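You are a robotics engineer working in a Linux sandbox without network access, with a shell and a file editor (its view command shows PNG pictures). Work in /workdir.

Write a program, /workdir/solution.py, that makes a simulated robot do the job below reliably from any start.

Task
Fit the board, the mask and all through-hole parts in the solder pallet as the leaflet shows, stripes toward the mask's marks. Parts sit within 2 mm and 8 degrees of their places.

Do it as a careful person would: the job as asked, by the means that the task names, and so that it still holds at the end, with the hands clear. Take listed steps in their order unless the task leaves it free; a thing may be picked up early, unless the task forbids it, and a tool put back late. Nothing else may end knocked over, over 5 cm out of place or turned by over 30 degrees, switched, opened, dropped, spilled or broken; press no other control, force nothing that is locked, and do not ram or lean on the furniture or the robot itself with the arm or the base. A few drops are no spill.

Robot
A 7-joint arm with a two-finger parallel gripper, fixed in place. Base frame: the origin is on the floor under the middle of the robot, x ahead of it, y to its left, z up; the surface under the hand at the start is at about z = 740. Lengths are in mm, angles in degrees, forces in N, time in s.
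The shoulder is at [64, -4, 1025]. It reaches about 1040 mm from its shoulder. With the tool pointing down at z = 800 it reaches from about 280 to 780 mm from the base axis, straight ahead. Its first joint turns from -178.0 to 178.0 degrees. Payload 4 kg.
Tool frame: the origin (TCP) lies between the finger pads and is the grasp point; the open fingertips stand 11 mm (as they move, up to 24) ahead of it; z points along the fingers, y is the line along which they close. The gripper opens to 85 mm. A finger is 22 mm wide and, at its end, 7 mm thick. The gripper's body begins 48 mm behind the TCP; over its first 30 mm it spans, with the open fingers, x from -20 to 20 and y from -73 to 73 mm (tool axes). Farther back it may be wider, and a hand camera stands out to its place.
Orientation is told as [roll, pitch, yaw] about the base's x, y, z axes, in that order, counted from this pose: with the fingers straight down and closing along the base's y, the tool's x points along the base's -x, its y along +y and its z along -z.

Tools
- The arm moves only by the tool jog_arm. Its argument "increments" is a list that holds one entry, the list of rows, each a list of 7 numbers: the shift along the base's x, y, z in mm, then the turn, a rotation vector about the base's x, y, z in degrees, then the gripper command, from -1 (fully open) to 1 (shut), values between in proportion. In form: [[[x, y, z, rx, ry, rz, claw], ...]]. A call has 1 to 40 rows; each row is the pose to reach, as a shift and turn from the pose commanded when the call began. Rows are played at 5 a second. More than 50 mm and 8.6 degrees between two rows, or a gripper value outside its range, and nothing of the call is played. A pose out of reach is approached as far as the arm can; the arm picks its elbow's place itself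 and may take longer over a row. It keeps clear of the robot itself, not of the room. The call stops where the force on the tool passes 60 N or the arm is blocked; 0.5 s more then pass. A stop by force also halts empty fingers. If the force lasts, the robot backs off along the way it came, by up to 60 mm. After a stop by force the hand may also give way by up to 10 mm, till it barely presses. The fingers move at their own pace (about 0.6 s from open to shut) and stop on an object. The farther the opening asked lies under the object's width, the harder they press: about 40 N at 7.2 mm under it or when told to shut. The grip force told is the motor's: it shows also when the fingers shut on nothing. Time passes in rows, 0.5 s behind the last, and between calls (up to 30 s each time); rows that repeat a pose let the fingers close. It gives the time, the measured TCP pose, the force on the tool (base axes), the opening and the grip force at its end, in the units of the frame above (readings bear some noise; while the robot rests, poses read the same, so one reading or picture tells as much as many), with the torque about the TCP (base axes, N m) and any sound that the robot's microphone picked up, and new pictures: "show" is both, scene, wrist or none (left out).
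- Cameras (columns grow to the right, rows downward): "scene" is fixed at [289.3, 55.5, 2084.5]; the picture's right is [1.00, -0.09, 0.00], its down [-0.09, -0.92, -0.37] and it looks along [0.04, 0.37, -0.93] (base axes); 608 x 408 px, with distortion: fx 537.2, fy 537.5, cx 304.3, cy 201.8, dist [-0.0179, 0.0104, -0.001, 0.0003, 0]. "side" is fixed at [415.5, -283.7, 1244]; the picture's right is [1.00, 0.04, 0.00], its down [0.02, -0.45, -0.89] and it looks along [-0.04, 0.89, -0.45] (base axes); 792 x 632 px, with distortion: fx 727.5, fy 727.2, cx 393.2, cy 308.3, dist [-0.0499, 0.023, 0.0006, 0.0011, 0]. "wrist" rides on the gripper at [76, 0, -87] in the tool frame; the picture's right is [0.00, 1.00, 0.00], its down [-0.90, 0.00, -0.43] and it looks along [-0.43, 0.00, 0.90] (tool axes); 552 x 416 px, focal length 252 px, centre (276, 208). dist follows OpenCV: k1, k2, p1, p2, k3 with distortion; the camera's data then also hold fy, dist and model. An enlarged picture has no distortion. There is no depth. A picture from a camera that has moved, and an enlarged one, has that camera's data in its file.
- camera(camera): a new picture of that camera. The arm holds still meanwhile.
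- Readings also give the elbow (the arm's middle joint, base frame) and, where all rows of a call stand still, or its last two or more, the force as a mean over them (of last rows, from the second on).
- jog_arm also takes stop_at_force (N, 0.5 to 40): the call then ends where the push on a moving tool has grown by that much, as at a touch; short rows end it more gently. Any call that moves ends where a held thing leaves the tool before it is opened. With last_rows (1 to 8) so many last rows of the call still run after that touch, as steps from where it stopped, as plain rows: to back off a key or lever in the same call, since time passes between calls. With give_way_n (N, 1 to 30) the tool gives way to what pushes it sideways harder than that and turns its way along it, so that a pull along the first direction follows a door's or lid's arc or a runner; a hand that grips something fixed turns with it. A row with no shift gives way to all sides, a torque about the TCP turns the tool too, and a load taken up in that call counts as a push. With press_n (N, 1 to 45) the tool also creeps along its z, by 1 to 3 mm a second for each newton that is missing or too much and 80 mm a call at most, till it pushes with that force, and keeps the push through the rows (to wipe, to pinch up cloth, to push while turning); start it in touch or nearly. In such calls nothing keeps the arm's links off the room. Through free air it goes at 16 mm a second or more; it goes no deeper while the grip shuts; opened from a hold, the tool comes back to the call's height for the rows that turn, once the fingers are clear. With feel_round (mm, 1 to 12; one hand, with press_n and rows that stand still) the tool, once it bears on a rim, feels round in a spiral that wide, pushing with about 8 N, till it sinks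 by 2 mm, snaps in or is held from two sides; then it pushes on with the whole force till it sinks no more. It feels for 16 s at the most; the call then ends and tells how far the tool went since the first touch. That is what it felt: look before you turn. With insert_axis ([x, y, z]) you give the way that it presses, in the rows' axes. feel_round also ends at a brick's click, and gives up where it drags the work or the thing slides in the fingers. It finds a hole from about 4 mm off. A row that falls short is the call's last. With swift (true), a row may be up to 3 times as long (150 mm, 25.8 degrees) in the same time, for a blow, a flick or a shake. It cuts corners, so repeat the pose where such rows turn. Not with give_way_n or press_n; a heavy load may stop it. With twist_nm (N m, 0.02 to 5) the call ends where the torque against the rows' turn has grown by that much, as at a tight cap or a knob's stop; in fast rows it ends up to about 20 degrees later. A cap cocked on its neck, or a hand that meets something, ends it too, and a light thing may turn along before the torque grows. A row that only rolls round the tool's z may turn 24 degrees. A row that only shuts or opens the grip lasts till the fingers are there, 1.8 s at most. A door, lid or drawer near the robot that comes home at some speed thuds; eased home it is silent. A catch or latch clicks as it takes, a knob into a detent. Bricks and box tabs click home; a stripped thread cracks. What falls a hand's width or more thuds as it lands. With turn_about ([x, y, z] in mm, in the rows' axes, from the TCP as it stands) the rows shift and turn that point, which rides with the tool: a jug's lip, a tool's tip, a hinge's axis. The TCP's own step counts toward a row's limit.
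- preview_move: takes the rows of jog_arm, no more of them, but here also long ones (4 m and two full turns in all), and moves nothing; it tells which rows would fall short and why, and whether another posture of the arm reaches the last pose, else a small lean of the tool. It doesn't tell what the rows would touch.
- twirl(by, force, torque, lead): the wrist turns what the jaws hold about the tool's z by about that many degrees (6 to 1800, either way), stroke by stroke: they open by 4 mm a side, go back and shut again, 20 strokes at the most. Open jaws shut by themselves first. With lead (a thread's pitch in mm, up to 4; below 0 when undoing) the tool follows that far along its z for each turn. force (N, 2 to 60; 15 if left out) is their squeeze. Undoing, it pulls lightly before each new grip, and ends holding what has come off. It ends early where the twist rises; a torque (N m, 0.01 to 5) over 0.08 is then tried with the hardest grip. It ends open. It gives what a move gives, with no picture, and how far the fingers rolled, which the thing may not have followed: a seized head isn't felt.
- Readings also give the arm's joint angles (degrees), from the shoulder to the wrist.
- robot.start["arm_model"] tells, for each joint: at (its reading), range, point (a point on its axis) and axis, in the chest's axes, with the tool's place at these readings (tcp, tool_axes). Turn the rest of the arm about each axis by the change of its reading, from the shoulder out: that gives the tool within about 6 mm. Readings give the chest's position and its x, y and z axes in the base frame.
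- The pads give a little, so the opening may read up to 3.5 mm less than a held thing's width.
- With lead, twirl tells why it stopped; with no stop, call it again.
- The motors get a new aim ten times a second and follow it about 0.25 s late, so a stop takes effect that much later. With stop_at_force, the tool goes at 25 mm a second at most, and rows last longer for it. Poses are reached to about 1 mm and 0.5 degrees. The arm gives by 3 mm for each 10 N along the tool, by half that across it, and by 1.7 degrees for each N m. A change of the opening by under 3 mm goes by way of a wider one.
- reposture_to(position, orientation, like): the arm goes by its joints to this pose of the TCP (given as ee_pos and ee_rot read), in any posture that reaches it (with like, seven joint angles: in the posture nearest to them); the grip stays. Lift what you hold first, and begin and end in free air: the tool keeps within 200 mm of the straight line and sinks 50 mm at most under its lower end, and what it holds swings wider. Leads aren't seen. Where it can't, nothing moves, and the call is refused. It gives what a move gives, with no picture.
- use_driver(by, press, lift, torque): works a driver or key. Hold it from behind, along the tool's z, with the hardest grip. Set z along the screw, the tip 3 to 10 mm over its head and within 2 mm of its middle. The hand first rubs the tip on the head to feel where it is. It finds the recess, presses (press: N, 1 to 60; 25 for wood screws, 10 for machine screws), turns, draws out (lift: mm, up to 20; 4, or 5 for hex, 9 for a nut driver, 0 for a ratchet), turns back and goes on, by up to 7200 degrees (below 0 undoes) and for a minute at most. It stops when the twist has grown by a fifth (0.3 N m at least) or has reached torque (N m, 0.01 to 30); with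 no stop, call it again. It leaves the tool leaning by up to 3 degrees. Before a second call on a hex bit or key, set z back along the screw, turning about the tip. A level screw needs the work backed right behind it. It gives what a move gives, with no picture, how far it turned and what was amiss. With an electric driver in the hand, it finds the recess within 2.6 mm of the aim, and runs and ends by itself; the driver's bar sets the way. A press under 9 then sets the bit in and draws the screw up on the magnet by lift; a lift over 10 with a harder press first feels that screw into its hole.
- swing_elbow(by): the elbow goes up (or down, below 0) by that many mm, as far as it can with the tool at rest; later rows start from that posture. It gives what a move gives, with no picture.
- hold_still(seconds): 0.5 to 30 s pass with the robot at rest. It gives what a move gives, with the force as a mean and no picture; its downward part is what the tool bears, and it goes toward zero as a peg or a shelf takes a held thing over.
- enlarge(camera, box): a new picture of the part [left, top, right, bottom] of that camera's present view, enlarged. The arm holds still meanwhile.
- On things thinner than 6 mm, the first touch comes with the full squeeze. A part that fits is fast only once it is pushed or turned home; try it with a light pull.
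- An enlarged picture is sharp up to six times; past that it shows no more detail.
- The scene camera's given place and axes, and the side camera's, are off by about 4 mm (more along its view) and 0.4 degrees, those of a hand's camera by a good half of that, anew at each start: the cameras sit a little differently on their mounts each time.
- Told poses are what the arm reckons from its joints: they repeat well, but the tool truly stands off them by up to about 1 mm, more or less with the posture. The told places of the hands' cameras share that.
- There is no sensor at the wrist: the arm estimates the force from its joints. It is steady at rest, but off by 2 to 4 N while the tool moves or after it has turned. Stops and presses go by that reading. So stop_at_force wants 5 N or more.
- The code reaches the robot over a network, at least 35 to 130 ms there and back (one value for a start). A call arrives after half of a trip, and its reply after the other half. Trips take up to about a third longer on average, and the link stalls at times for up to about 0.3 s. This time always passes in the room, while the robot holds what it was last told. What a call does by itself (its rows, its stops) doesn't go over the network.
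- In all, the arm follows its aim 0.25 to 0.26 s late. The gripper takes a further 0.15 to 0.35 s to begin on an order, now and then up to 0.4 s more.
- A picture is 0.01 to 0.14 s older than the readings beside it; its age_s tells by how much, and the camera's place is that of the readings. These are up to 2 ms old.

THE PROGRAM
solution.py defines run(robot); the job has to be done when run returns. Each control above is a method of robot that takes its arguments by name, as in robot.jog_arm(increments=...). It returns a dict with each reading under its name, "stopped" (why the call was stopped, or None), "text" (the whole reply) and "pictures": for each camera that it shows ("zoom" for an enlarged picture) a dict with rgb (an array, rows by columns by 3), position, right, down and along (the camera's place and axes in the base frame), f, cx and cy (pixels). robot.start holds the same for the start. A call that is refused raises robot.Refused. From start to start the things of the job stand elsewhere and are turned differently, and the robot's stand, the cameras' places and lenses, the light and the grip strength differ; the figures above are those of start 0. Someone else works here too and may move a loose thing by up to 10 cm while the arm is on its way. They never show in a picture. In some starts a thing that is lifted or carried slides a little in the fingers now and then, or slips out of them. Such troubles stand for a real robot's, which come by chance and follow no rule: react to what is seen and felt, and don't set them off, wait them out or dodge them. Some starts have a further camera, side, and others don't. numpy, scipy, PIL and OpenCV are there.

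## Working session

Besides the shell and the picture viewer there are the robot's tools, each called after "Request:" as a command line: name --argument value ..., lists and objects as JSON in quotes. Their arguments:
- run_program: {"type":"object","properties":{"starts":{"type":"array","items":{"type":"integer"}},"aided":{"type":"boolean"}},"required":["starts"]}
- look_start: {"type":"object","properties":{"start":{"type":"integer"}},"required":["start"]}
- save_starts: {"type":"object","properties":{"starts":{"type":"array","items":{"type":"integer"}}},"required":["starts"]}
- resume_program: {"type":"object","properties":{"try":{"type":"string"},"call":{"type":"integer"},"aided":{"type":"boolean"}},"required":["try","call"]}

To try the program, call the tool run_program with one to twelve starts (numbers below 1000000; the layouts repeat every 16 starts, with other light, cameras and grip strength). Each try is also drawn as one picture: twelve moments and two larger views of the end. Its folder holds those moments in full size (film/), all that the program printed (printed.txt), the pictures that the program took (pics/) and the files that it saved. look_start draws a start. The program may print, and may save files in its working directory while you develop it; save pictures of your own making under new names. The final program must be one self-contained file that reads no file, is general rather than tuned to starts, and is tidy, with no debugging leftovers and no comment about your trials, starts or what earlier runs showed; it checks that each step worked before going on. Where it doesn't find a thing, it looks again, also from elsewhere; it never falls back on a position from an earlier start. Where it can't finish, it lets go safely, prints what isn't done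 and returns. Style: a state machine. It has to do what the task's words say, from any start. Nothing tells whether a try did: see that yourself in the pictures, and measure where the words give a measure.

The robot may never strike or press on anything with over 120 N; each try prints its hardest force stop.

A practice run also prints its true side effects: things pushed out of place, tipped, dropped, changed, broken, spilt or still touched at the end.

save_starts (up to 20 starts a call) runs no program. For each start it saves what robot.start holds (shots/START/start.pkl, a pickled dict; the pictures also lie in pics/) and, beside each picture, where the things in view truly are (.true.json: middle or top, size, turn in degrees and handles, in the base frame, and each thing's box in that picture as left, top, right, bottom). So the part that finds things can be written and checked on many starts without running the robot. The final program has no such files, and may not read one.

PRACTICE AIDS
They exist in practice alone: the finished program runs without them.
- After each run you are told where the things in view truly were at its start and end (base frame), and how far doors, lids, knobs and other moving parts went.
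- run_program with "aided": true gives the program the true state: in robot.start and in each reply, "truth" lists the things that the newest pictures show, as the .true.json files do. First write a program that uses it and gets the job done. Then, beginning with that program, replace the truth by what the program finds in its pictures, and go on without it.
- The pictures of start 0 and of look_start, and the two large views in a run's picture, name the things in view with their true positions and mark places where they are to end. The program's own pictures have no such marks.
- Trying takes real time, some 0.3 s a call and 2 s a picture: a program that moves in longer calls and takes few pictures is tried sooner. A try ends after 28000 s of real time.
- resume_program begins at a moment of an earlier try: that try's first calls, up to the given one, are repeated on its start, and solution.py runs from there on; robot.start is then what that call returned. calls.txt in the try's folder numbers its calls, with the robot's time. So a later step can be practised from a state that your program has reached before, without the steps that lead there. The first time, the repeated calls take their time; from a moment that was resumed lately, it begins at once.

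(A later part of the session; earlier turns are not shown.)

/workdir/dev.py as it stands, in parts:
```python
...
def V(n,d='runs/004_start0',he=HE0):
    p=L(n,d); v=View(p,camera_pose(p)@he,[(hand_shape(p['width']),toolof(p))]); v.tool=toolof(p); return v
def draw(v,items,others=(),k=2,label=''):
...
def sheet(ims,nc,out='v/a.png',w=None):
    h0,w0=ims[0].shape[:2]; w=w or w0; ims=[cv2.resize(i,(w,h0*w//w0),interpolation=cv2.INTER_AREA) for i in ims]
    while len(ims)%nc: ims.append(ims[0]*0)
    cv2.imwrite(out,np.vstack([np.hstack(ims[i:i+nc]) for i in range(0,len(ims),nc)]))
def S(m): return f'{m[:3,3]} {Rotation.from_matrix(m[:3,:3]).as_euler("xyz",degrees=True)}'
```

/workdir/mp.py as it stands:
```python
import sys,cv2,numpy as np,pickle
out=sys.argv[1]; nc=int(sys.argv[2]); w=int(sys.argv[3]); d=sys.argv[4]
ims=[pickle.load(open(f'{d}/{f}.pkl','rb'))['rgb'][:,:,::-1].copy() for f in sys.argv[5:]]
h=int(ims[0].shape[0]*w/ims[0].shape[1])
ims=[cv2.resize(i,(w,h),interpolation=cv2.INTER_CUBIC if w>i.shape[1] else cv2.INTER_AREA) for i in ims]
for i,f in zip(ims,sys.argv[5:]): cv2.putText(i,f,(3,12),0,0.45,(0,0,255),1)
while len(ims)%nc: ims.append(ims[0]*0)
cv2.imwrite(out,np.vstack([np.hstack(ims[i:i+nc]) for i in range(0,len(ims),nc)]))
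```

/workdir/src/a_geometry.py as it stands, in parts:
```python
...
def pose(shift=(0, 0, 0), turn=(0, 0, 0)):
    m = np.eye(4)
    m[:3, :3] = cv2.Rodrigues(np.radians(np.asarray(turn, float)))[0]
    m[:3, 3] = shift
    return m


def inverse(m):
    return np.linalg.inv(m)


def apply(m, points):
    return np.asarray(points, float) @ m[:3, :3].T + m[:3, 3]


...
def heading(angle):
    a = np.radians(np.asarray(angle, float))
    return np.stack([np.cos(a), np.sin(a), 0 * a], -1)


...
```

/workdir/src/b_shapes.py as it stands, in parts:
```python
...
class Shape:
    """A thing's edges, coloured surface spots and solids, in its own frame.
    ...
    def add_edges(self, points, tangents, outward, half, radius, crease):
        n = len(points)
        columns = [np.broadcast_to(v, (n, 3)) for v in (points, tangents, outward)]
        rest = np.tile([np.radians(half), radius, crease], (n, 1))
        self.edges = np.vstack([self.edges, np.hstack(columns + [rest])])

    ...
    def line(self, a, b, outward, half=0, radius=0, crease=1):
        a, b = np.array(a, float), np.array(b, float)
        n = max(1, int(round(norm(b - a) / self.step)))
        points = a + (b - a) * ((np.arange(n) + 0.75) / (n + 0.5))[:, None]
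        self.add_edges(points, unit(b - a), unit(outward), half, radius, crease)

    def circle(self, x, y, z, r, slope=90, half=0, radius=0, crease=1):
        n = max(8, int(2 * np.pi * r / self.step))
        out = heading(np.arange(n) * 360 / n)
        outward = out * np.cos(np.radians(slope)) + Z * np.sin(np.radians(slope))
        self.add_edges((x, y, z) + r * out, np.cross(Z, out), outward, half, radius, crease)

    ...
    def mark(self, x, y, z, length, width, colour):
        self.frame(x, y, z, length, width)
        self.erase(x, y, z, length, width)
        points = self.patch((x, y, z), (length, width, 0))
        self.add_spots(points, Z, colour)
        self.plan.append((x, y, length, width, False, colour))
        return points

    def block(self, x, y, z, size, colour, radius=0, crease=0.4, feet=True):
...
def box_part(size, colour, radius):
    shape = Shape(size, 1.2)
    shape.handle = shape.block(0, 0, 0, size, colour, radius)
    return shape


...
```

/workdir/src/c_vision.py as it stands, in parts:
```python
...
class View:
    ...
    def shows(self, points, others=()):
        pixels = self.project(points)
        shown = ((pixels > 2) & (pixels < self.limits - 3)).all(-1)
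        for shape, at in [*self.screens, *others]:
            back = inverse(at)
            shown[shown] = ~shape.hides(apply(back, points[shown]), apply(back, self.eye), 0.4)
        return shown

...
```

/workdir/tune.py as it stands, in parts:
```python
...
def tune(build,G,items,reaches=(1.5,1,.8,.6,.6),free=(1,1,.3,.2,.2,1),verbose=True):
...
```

View /workdir/v/a.png

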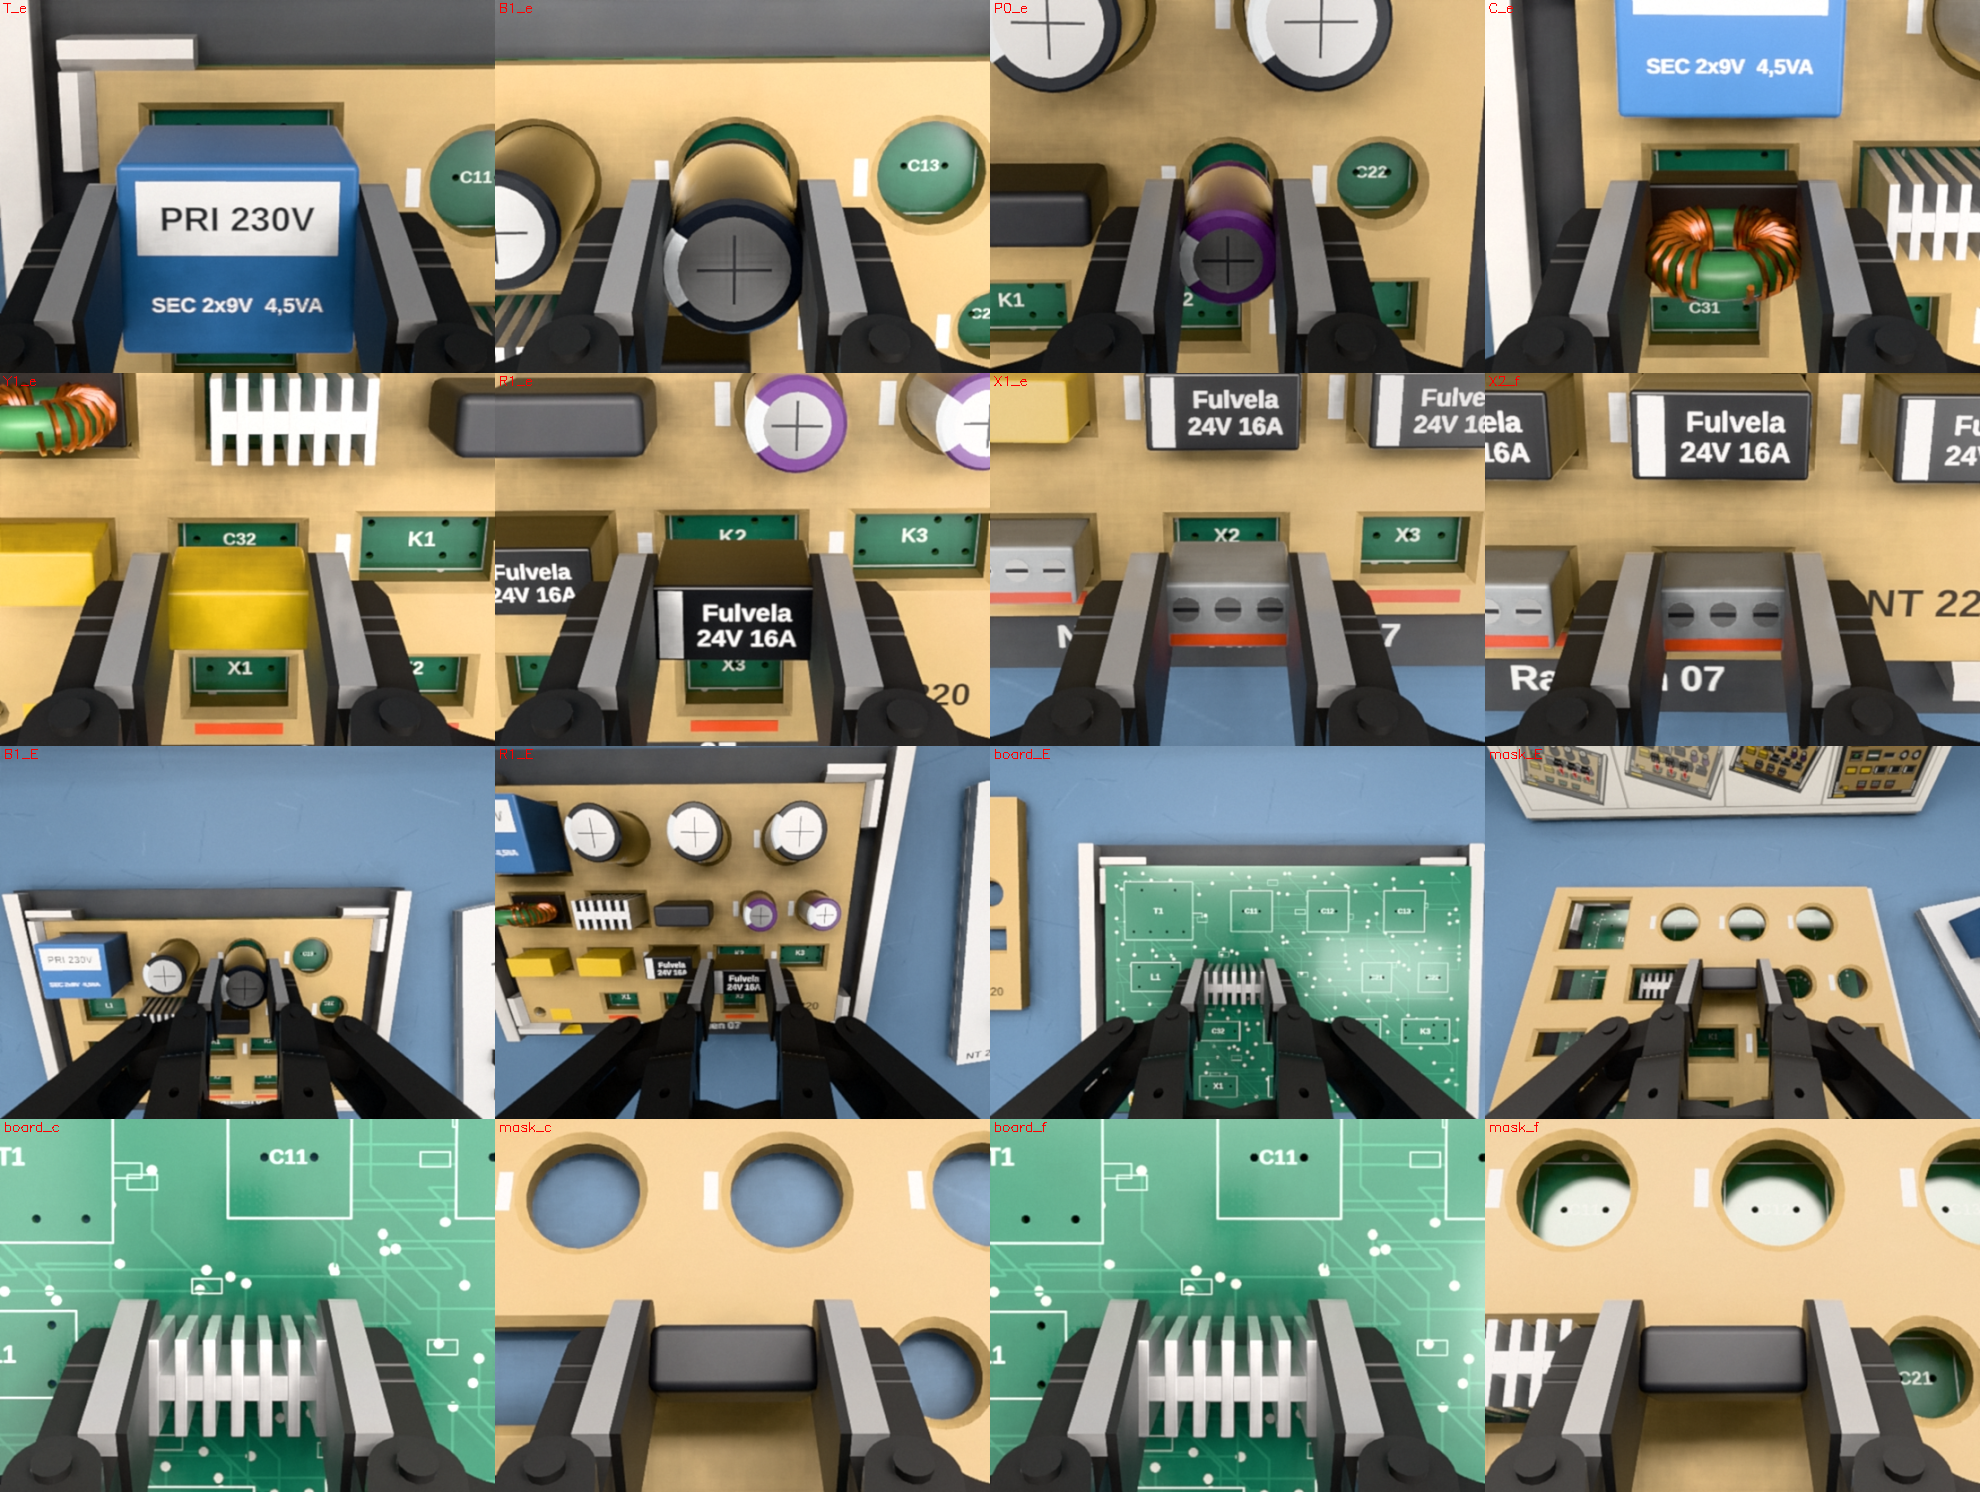

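```bash
cd /workdir && cat > t6.py <<'E'
from tune import *
K=pose((546.1,406.8,749),-34.83*Z)@pose((25.1,-18.4,0))
kv=[V(n,d3) for n in 'kitq0 kitq1 kitq2 kitq3'.split()]
def items(kind,names):
    out=[]; slots=[K@pose((*s,0)) for k,s,w in LEAFLET if k==kind]
    for g in slots:
        for v in kv:
            if v.shows(apply(g,PARTS[kind].edges[:,:3])).mean()>.8: out.append((v,g))
    for n,g in zip(names,slots):
        out.append((V(n+'_b'),g)); c=V(n+'_c'); e=V(n+'_e'); m,_=fit([c],PARTS[kind],g,[2,2,.02,.1,.1,1],[2,1,.6]); out.append((e,e.tool@inverse(c.tool)@m))
    return out
def cap(R,H):
  def b(g):
    s=Shape((2*R,2*R,H),1.2); s.solids.append((s.middle,s.size/2,True))
    s.circle(0,0,g['h']-g['rr'],g['r']-g['rr'],45,45,g['rr'],0); s.circle(0,0,g['f']+.8,g['r']-.8,-45,45,.8,0); s.circle(0,0,H,g['lid'])
    for out in (X,Y,-X,-Y): s.line(4*Z,(H-2)*Z,out,45,g['r'],0)
    return s
  return b
def boxm(H,r):
  def b(g):
    s=box_part((g['l'],g['w'],H),BLACK,r)
    if 'mx' in g: s.mark(g['mx'],g['my'],H+.1,g['ml'],g['mw'],WHITE)
    if 'sx' in g:
        for x in (-1,0,1): s.circle(x*g['sx'],g['sy'],H+.1,g['sr'],crease=.5)
    return s
  return b
def ch(g):
    s=Shape((30,18,33.5),1.2); s.block(0,0,0,(g['l'],g['w'],g['h']),BLACK,.8); hub=g['z']*Z; out=heading(np.arange(-20,201,10))[:,[0,2,1]]
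    s.add_edges(hub+g['R']*out,np.cross(Y,out),out,89,g['r'],0); s.solids+=[(19*Z,np.array(h),False) for h in ((14,3,4),(10,4.5,10),(4,3,13))]; return s
ims=[]
for kind,names,b,G in [('transformer',['T'],boxm(30,1.2),dict(l=41,w=35,mx=0,my=8,ml=34.4,mw=13.4)),('large capacitor',['B0','B1','B2'],cap(12.5,36),dict(h=36,rr=1.2,r=12.5,f=0,lid=9.7)),('purple capacitor',['P0','P1'],cap(9,28),dict(h=28,rr=1.2,r=9,f=0,lid=6.2)),
  ('ring choke',['C'],ch,dict(l=30,w=18,h=8.1,z=19,R=9.5,r=4.6)),('film capacitor',['Y0','Y1'],boxm(21,1),dict(l=26,w=12)),('relay',['R0','R1','R2'],boxm(22,.8),dict(l=29,w=15,mx=-11,my=0,ml=4.5,mw=13.4)),('screw terminal',['X0','X1','X2'],boxm(20,.8),dict(l=23,w=13.05,mx=0,my=-4.9,ml=22.4,mw=2.4,sx=7.5,sy=1.2,sr=2.4))]:
    it=items(kind,names); print(kind); sh,ps=tune(b,G,it,free=(1,1,.2,1,1,2),verbose=False); print('   mean',np.mean([(inverse(m)@p)[:3,3] for (v,m),p in zip(it,ps)],0), 'e:',S(inverse(it[-1][1])@ps[-1]))
    ims.append(draw(it[-1][0],[(sh,ps[-1])])[250:800,270:820])
sheet(ims,4,w=495)
E
python3 t6.py
```

```text
transformer
{'l': 40.81, 'w': 34.93, 'mx': -0.02, 'my': 8.08, 'ml': 34.27, 'mw': 13.25} [1.   1.   0.96]
   mean [ 0.1   0.17 -0.  ] e: [0.06 0.26 0.  ] [ 0.14 -0.06 -0.03]
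large capacitor
{'h': 36.28, 'rr': 2.37, 'r': 12.65, 'f': 2.57, 'lid': 9.58} [0.88 0.81 0.9  0.81 0.83 0.82 0.88 0.74 0.84]
   mean [ 0.02 -0.    0.  ] e: [-0.05  0.   -0.01] [-0.24 -0.01 -0.01]
purple capacitor
{'h': 27.65, 'rr': 1.32, 'r': 9.09, 'f': 0.29, 'lid': 6.09} [0.9  0.93 0.97 0.88 0.94 0.71]
   mean [ 0.11  0.17 -0.  ] e: [ 0.28  0.4  -0.01] [-0.1   0.03  0.02]
ring choke
{'l': 30.01, 'w': 17.41, 'h': 8.19, 'z': 19.48, 'R': 10.27, 'r': 4.48} [0.85 0.86 0.89 0.82]
   mean [ 0.12  0.34 -0.  ] e: [ 0.12  0.3  -0.01] [ 0.11  0.   -0.01]
film capacitor
{'l': 25.99, 'w': 12.01} [0.97 1.   0.96 0.73 1.   0.94]
   mean [ 0.22  0.18 -0.  ] e: [ 0.11  0.37 -0.01] [-0.01  0.04 -0.05]
relay
{'l': 28.57, 'w': 14.94, 'mx': -11.0, 'my': 0.03, 'ml': 4.36, 'mw': 13.23} [0.98 0.91 0.99 1.   0.93 0.99 0.91 1.   0.93]
   mean [ 0.12  0.09 -0.  ] e: [ 0.09  0.61 -0.02] [-0.04  0.    0.01]
screw terminal
{'l': 22.98, 'w': 12.82, 'mx': 0.07, 'my': -4.77, 'ml': 22.61, 'mw': 2.4, 'sx': 7.52, 'sy': 1.38, 'sr': 2.47} [0.83 0.81 0.81 0.97 0.84 0.97 0.82 0.97 0.85]
   mean [ 0.18  0.11 -0.  ] e: [ 0.14  0.27 -0.  ] [ 0.   -0.   -0.06]
```

View /workdir/v/a.png

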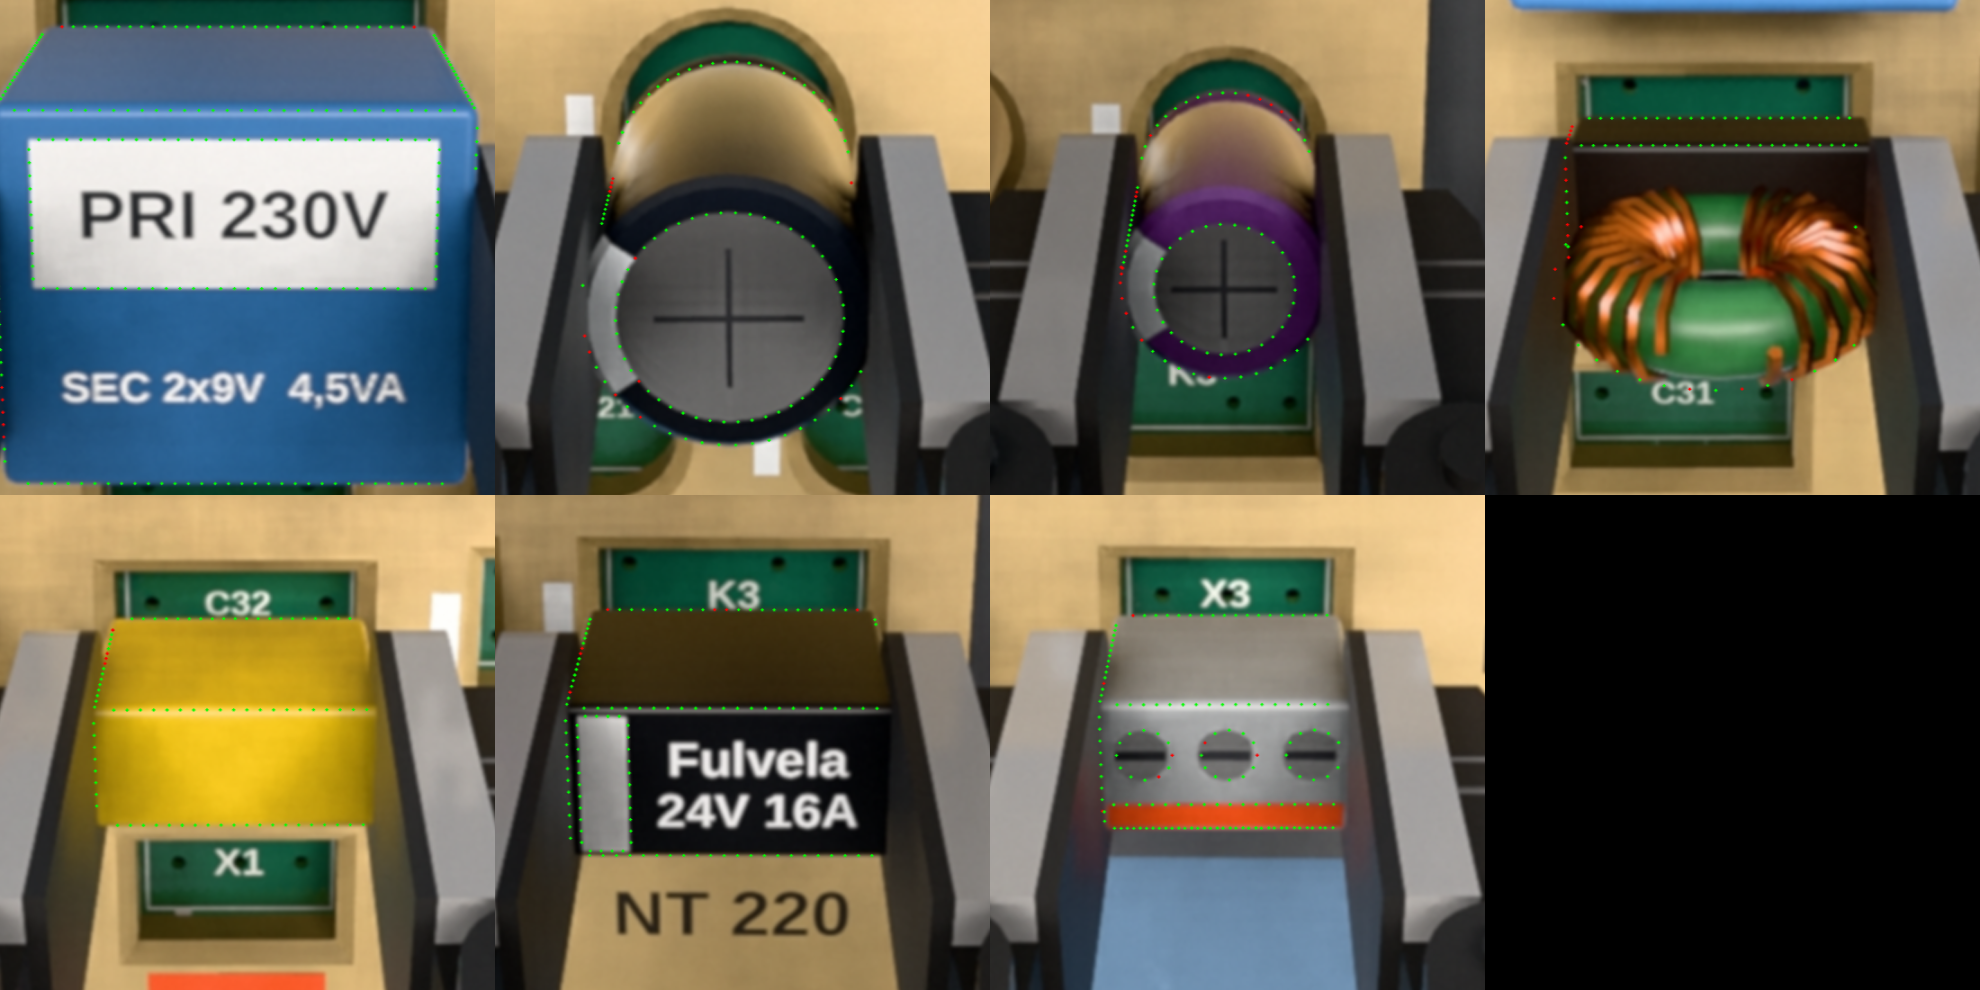

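```bash
cd /workdir && python3 - <<'E'
import pickle,json,numpy as np
for s in range(16):
    d=pickle.load(open(f'shots/{s}/start.pkl','rb'))
    if s==0: print(d.keys()); print(d['arm_model'])
    t=json.load(open([f for f in __import__('glob').glob(f'shots/{s}/pics/*scene.true.json')][0]))
    if s==0: print(str(t)[:600])
    print(s,d['chest position'],d['chest axes'][2],d['ee_pos'],np.round(d['joint angles']).astype(int),np.round(d['pictures']['scene']['position']))
E
python3 mp.py v/a.png 3 660 runs/004_start0 X2_a X1_a X0_d R1_a Y1_a end; ls runs/004_start0 | head -5; ls runs/004_start0/film
```

```text
dict_keys(['stopped', 'text', 't', 'ee_pos', 'ee_rot', 'force', 'torque', 'width', 'grip_force', 'joint angles', 'elbow', 'chest position', 'chest axes', 'pictures', 'arm_model'])
{'at': [46.99, 18.26, -3.91, 91.09, 1.2, 70.69, 128.9], 'range': [[-175.0, 175.0], [-126.0, 126.0], [-175.0, 175.0], [2.0, 145.0], [-175.0, 175.0], [-117.0, 117.0], [-175.0, 175.0]], 'point': [[60.0, 0.0, -128.4], [63.9, -3.7, 0.0], [113.5, 40.2, 199.8], [153.6, 92.4, 399.7], [272.1, 249.6, 331.0], [334.7, 327.5, 295.9], [334.4, 327.8, 128.5]], 'axis': [[0.0, 0.0, 1.0], [-0.7312, 0.6821, 0.0], [-0.2137, -0.2291, -0.9497], [-0.7737, 0.6332, 0.0213], [-0.5923, -0.7348, 0.3305], [-0.7782, 0.628, 0.0015], [0.0011, -0.001, 1.0]], 'slides': [False, False, False, False, False, False, False], 'tcp': [334.2, 328.0, -13.6], 'tool_axes': [[-1.0, 0.0001, 0.0011], [0.0001, 1.0, 0.001], [-0.0011, 0.001, -1.0]]}
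{'time_s': 0.0, 'things': [{'name': 'black solder pallet', 'centre': [341.0, 608.0, 751.0], 'size': [270.0, 190.0, 23.0], 'yaw': -47.0, 'tilt': 0, 'foot_top_z': [740.0, 763.0], 'box': [242, 149, 364, 230]}, {'name': 'green power board', 'centre': [36.0, 730.0, 754.0], 'size': [220.0, 150.0, 28.0], 'yaw': -49.0, 'tilt': 0, 'foot_top_z': [740.0, 767.0], 'box': [144, 132, 236, 217]}, {'name': 'beige placing mask', 'centre': [178.0, 859.0, 754.0], 'size': [220.0, 150.0, 29.0], 'yaw': -47.0, 'tilt': 0, 'foot_top_z': [740.0, 768.0], 'box': [192, 89, 284, 168]}, {'name': 'blue transformer', 'centre':
0 [0.1, 0.0, 1024.8] [0.0, 0.0, 1.0] [334.2, 328.0, 1011.5] [ 47  18  -4  91   1  71 129] [ 289.   56. 2084.]
1 [0.0, -0.1, 1024.8] [0.0, 0.0, 1.0] [233.0, 396.7, 1032.8] [ 66  18   0  87   0  75 114] [ 307.  207. 1777.]
2 [-0.1, 0.2, 1024.8] [0.0, 0.0, 1.0] [399.8, 210.3, 1074.9] [  4  16 -36  86   9  81 139] [ 206.  299. 1789.]
3 [-0.1, -0.0, 1024.9] [0.0, 0.0, 1.0] [196.8, 415.2, 1035.1] [ 71  18   0  86   0  76 108] [ 191.  367. 1812.]
4 [0.2, 0.1, 1024.9] [0.0, 0.0, 1.0] [393.7, 188.6, 1054.3] [  0  14 -37  92   8  77 142] [ 269.  391. 1826.]
5 [0.1, 0.1, 1024.8] [0.0, 0.0, 1.0] [427.0, 133.6, 1008.1] [-18  21 -52  97  17  70 143] [ 171.  447. 1827.]
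6 [-0.0, 0.1, 1024.7] [0.0, 0.0, 1.0] [147.4, 444.7, 1031.2] [ 77  21  -3  84   1  76 100] [ 170.  314. 1800.]
7 [0.0, 0.1, 1024.8] [0.0, 0.0, 1.0] [151.5, 344.4, 1086.7] [ 74   6  -1  92   0  81 105] [  43.  387. 1805.]
8 [-0.0, 0.1, 1024.8] [0.0, 0.0, 1.0] [301.7, 347.1, 1060.9] [ 54  16  -2  85   0  79 125] [ -10.  488. 1765.]
9 [0.1, -0.0, 1024.8] [0.0, 0.0, 1.0] [281.7, 355.2, 1069.8] [ 57  15  -1  84   0  80 122] [ 325.  224. 1747.]
10 [-0.1, 0.0, 1024.9] [0.0, 0.0, 1.0] [154.5, 432.7, 1060.6] [ 74  19  -5  81   2  80 101] [ 227.  340. 1800.]
11 [-0.1, -0.0, 1024.7] [0.0, 0.0, 1.0] [131.5, 440.7, 997.9] [77 21 -5 89  2 70 98] [  30.  362. 1788.]
12 [-0.1, 0.1, 1024.9] [0.0, 0.0, 1.0] [437.7, 84.3, 1062.4] [-35  23 -69  90  22  82 145] [  97.  297. 1822.]
13 [-0.0, -0.1, 1024.8] [0.0, 0.0, 1.0] [175.2, 425.0, 1084.7] [ 75  18   0  78   0  84 106] [ 126.  420. 1804.]
14 [0.1, 0.2, 1024.7] [0.0, 0.0, 1.0] [458.8, 33.9, 1080.3] [-44  39 -92  85  39  95 136] [ 480.  593. 1920.]
15 [0.0, -0.2, 1024.8] [0.0, 0.0, 1.0] [303.2, 414.7, 996.8] [ 59  26   0  83   0  72 120] [ 237.  763. 1826.]
B0_E.pkl
B0_a.pkl
B0_b.pkl
B0_c.pkl
B0_d.pkl
00_0s.png
01_24s.png
02_59s.png
03_83s.png
04_120s.png
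05_149s.png
06_210s.png
07_263s.png
08_362s.png
09_448s.png
10_585s.png
11_622s.png
```

View /workdir/v/a.png

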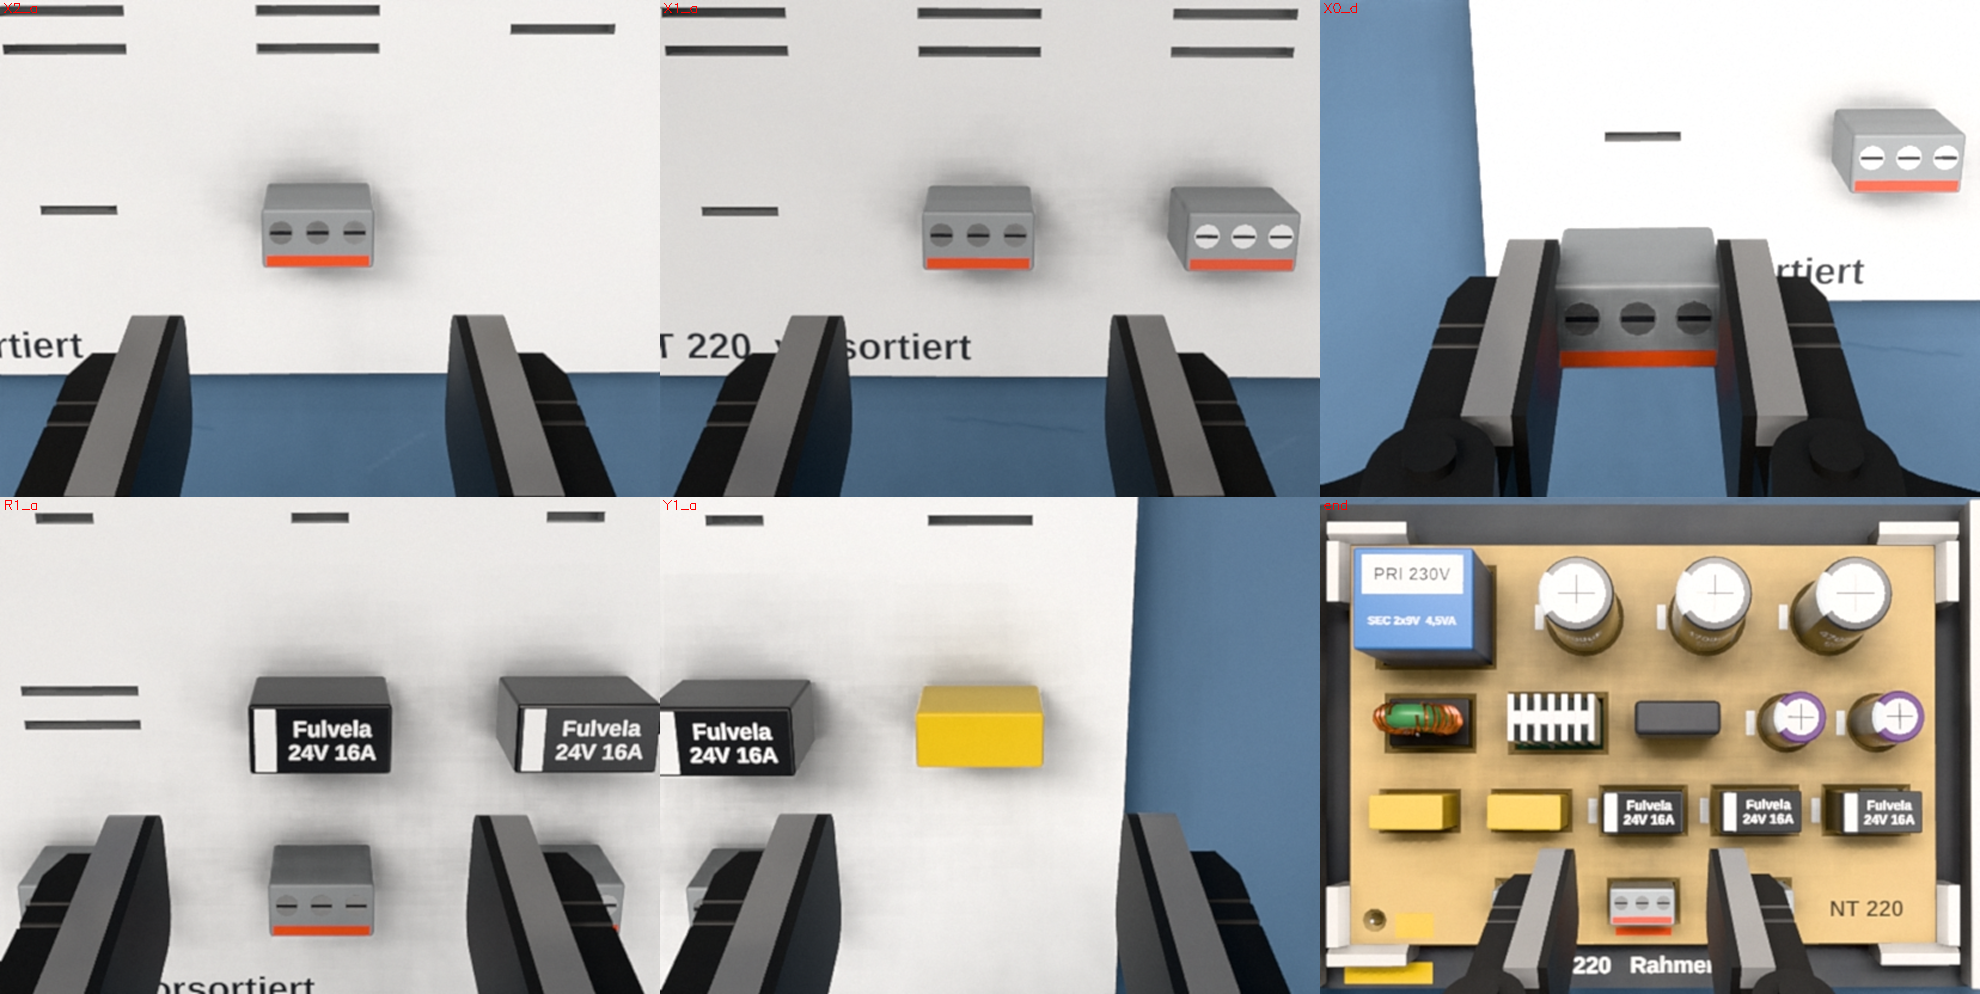

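View /workdir/v/all_scene.png

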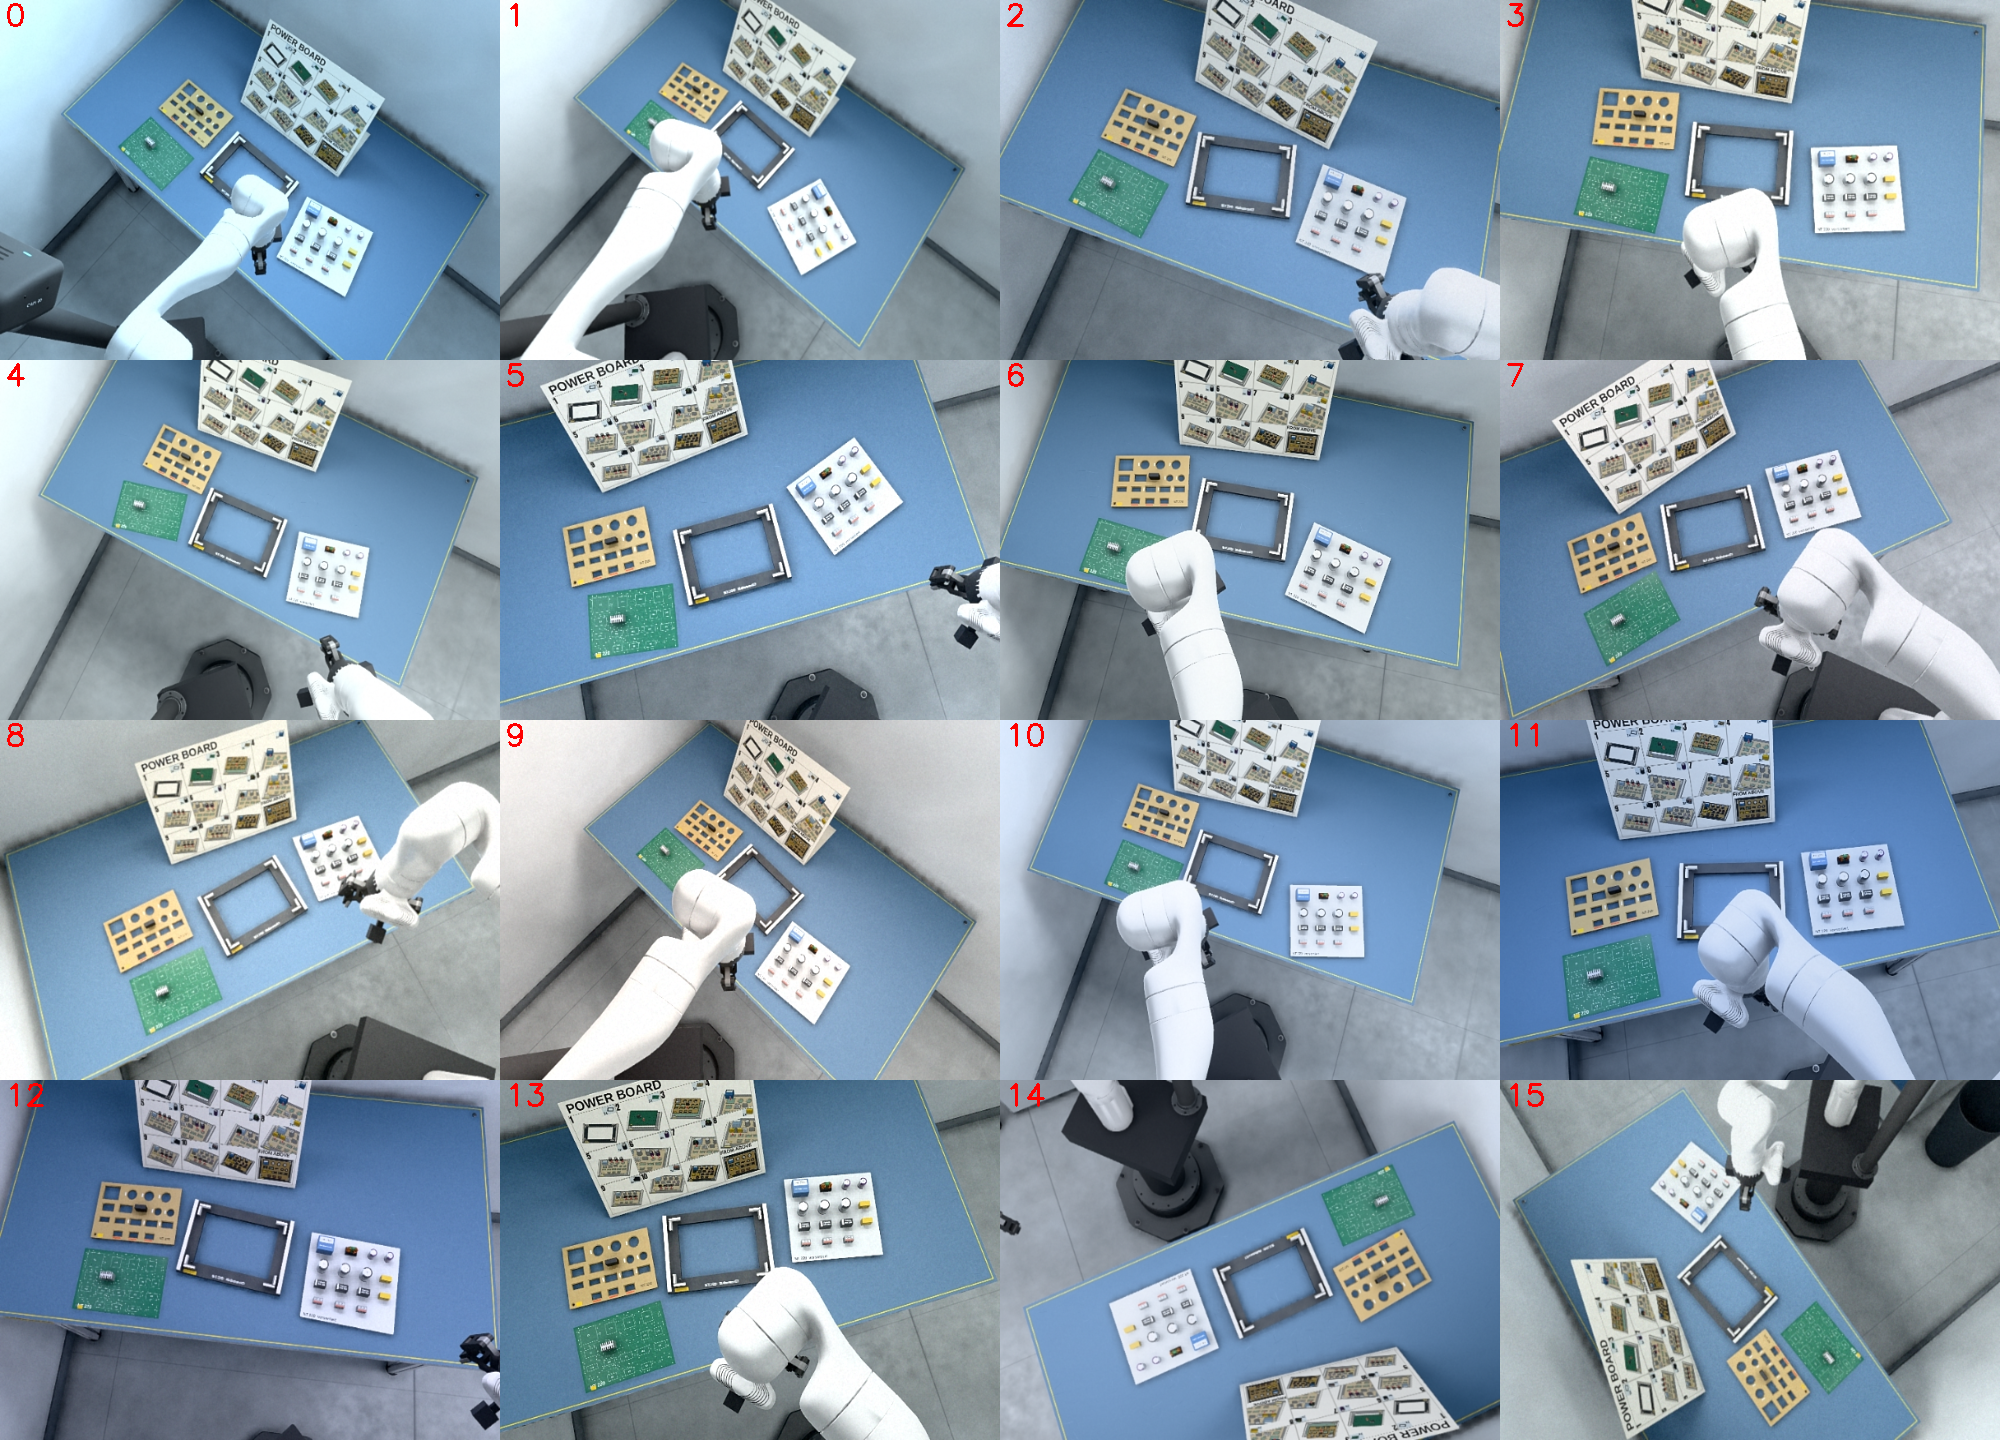

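```bash
cd /workdir && df -h . | tail -1; ls runs/004_start0/pics | wc -l; ls runs/004_start0/pics | head -12; ls runs/004_start0/pics | tail -3; du -sh runs/004_start0/pics; head -c 900 runs/004_start0/calls.txt; cat runs/004_start0/pics/$(ls runs/004_start0/pics | grep zoom.json | head -1); python3 -c "
import pickle;p=pickle.load(open('runs/004_start0/T_e.pkl','rb'));print({k:v for k,v in p.items() if k not in('rgb','truth')},p['rgb'].shape)
p=pickle.load(open('runs/004_start0/T_E.pkl','rb'));print({k:v for k,v in p.items() if k not in('rgb','truth')},p['rgb'].shape)
for s in range(16):
  d=pickle.load(open(f'shots/{s}/start.pkl','rb'))['pictures']; print(s,[(k,v['rgb'].shape[:2],round(v['f']),v.get('dist',[0])[0]) for k,v in d.items()])
"; cat t1.py
```

```text
/dev/vda        252G  1.8G   80G   3% /
354
000_scene.json
000_scene.png
000_side.json
000_side.png
000_wrist.json
000_wrist.png
015_zoom.json
015_zoom.png
020_zoom.json
020_zoom.png
021_zoom.json
021_zoom.png
643_zoom.png
644_zoom.json
644_zoom.png
65M	runs/004_start0/pics
1 4.4 s jog_arm
2 5.4 s hold_still
3 6.5 s hold_still
4 7.5 s hold_still
5 10.3 s jog_arm
6 11.3 s hold_still
7 12.4 s hold_still
8 13.4 s hold_still
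9 15.2 s jog_arm
10 16.1 s jog_arm
11 17.1 s jog_arm
12 17.2 s enlarge
13 18.7 s jog_arm
14 19.7 s jog_arm
15 20.7 s jog_arm
16 21.7 s hold_still
17 21.8 s enlarge
18 21.9 s enlarge
19 23.7 s jog_arm
20 24.9 s hold_still
21 24.9 s enlarge
22 26.1 s jog_arm
23 27.9 s jog_arm
24 28.9 s hold_still
25 29.0 s enlarge
26 29.1 s enlarge
27 29.1 s camera
28 32.7 s jog_arm
29 34.1 s jog_arm
30 35.0 s jog_arm
31 36.0 s jog_arm
32 37.1 s hold_still
33 37.1 s enlarge
34 37.2 s camera
35 40.6 s jog_arm
36 41.6 s hold_still
37 41.7 s enlarge
38 41.7 s enlarge
39 43.1 s jog_arm
40 44.1 s hold_still
41 45.2 s jog_arm
42 47.3 s jog_arm
43 48.4 s hold_still
44 50.0 s jog_arm
45 52.1 s jog_arm
46 53.1 s jog_arm
47 54.2 s jog_arm
48 54.2 s enlarge
49 55.8 s jo{"position": [42.9, 777.2, 941.1], "right": [0.6575, -0.7535, -0.0001], "down": [-0.7531, -0.6572, 0.029], "along": [-0.0219, -0.019, -0.9996], "f": 753.4, "cx": 276.0, "cy": 173.6, "age_s": 0.078}{'position': array([358.3, 729.7, 910.2]), 'right': array([ 0.6819, -0.7315, -0.0045]), 'down': array([-0.7164, -0.669 ,  0.1977]), 'along': array([-0.1476, -0.1316, -0.9803]), 'f': 753.4, 'cx': 276.0, 'cy': 113.7, 'age_s': 0.101, 'ee_pos': [319.5, 694.8, 807.3], 'ee_rot': [-0.4, 14.2, -137.0], 'width': 40.8, 'q': [75.3, 63.6, 9.5, 46.0, -2.3, 58.0, -28.0]} (416, 552, 3)
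{'position': array([358.4, 729.7, 910.2]), 'right': array([ 0.6819, -0.7315, -0.0046]), 'down': array([-0.7164, -0.669 ,  0.1977]), 'along': array([-0.1476, -0.1315, -0.9803]), 'f': 251.7, 'cx': 276.0, 'cy': 208.0, 'age_s': 0.094, 'ee_pos': [319.5, 694.8, 807.3], 'ee_rot': [-0.4, 14.2, -137.0], 'width': 40.8, 'q': [75.3, 63.6, 9.5, 46.0, -2.3, 58.0, -28.0]} (416, 552, 3)
0 [('scene', (408, 608), 537, np.float64(-0.0179)), ('wrist', (416, 552), 252, 0), ('side', (632, 792), 728, np.float64(-0.0499))]
1 [('scene', (408, 608), 374, np.float64(-0.0179)), ('wrist', (416, 552), 252, 0), ('side', (632, 792), 816, np.float64(-0.0499))]
2 [('scene', (408, 608), 506, np.float64(-0.0179)), ('wrist', (416, 552), 252, 0), ('side', (632, 792), 756, np.float64(-0.0499))]
3 [('scene', (408, 608), 503, np.float64(-0.0179)), ('wrist', (416, 552), 252, 0), ('side', (632, 792), 788, np.float64(-0.0499))]
4 [('scene', (408, 608), 408, np.float64(-0.0179)), ('wrist', (416, 552), 252, 0), ('side', (632, 792), 787, np.float64(-0.0499))]
5 [('scene', (408, 608), 512, np.float64(-0.0179)), ('wrist', (416, 552), 252, 0), ('side', (632, 792), 627, np.float64(-0.0499))]
6 [('scene', (408, 608), 474, np.float64(-0.0179)), ('wrist', (416, 552), 252, 0), ('side', (632, 792), 800, np.float64(-0.0499))]
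7 [('scene', (408, 608), 475, np.float64(-0.0179)), ('wrist', (416, 552), 252, 0), ('side', (632, 792), 708, np.float64(-0.0499))]
8 [('scene', (408, 608), 441, np.float64(-0.0179)), ('wrist', (416, 552), 252, 0), ('side', (632, 792), 807, np.float64(-0.0499))]
9 [('scene', (408, 608), 368, np.float64(-0.0179)), ('wrist', (416, 552), 252, 0), ('side', (632, 792), 790, np.float64(-0.0499))]
10 [('scene', (408, 608), 404, np.float64(-0.0179)), ('wrist', (416, 552), 252, 0), ('side', (632, 792), 635, np.float64(-0.0499))]
11 [('scene', (408, 608), 528, np.float64(-0.0179)), ('wrist', (416, 552), 252, 0), ('side', (632, 792), 687, np.float64(-0.0499))]
12 [('scene', (408, 608), 537, np.float64(-0.0179)), ('wrist', (416, 552), 252, 0), ('side', (632, 792), 706, np.float64(-0.0499))]
13 [('scene', (408, 608), 529, np.float64(-0.0179)), ('wrist', (416, 552), 252, 0), ('side', (632, 792), 816, np.float64(-0.0499))]
14 [('scene', (408, 608), 537, np.float64(-0.0179)), ('wrist', (416, 552), 252, 0), ('side', (632, 792), 816, np.float64(-0.0499))]
15 [('scene', (408, 608), 416, np.float64(-0.0179)), ('wrist', (416, 552), 252, 0), ('side', (632, 792), 768, np.float64(-0.0499))]
from dev import *
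for s in range(16):
    d=pickle.load(open(f'shots/{s}/start.pkl','rb')); p=d['pictures']['scene']; v=View(p,camera_pose(p))
    th={t['name'].split()[-1]:t for t in json.load(open(f'shots/{s}/pics/000_side.true.json'))['things']}
    t=th['transformer']; th['tray']=dict(centre=apply(pose(t['centre'],t['yaw']*Z),(79,-72,0)),yaw=t['yaw'])
    t0=time.time(); o=f'{s:2d}'
    for n,sh in PLATES.items():
        m,sc=match_plate(v,sh,np.array([300,550,740.]),550,np.arange(0,360,8),8)
        o+=f' | {n} {sc:.2f} {norm(m[:2,3]-th[n]["centre"][:2]):4.0f} {wrapped(yaw_of(m)-th[n]["yaw"]):4.0f}'
    print(o,round(time.time()-t0,1))
```

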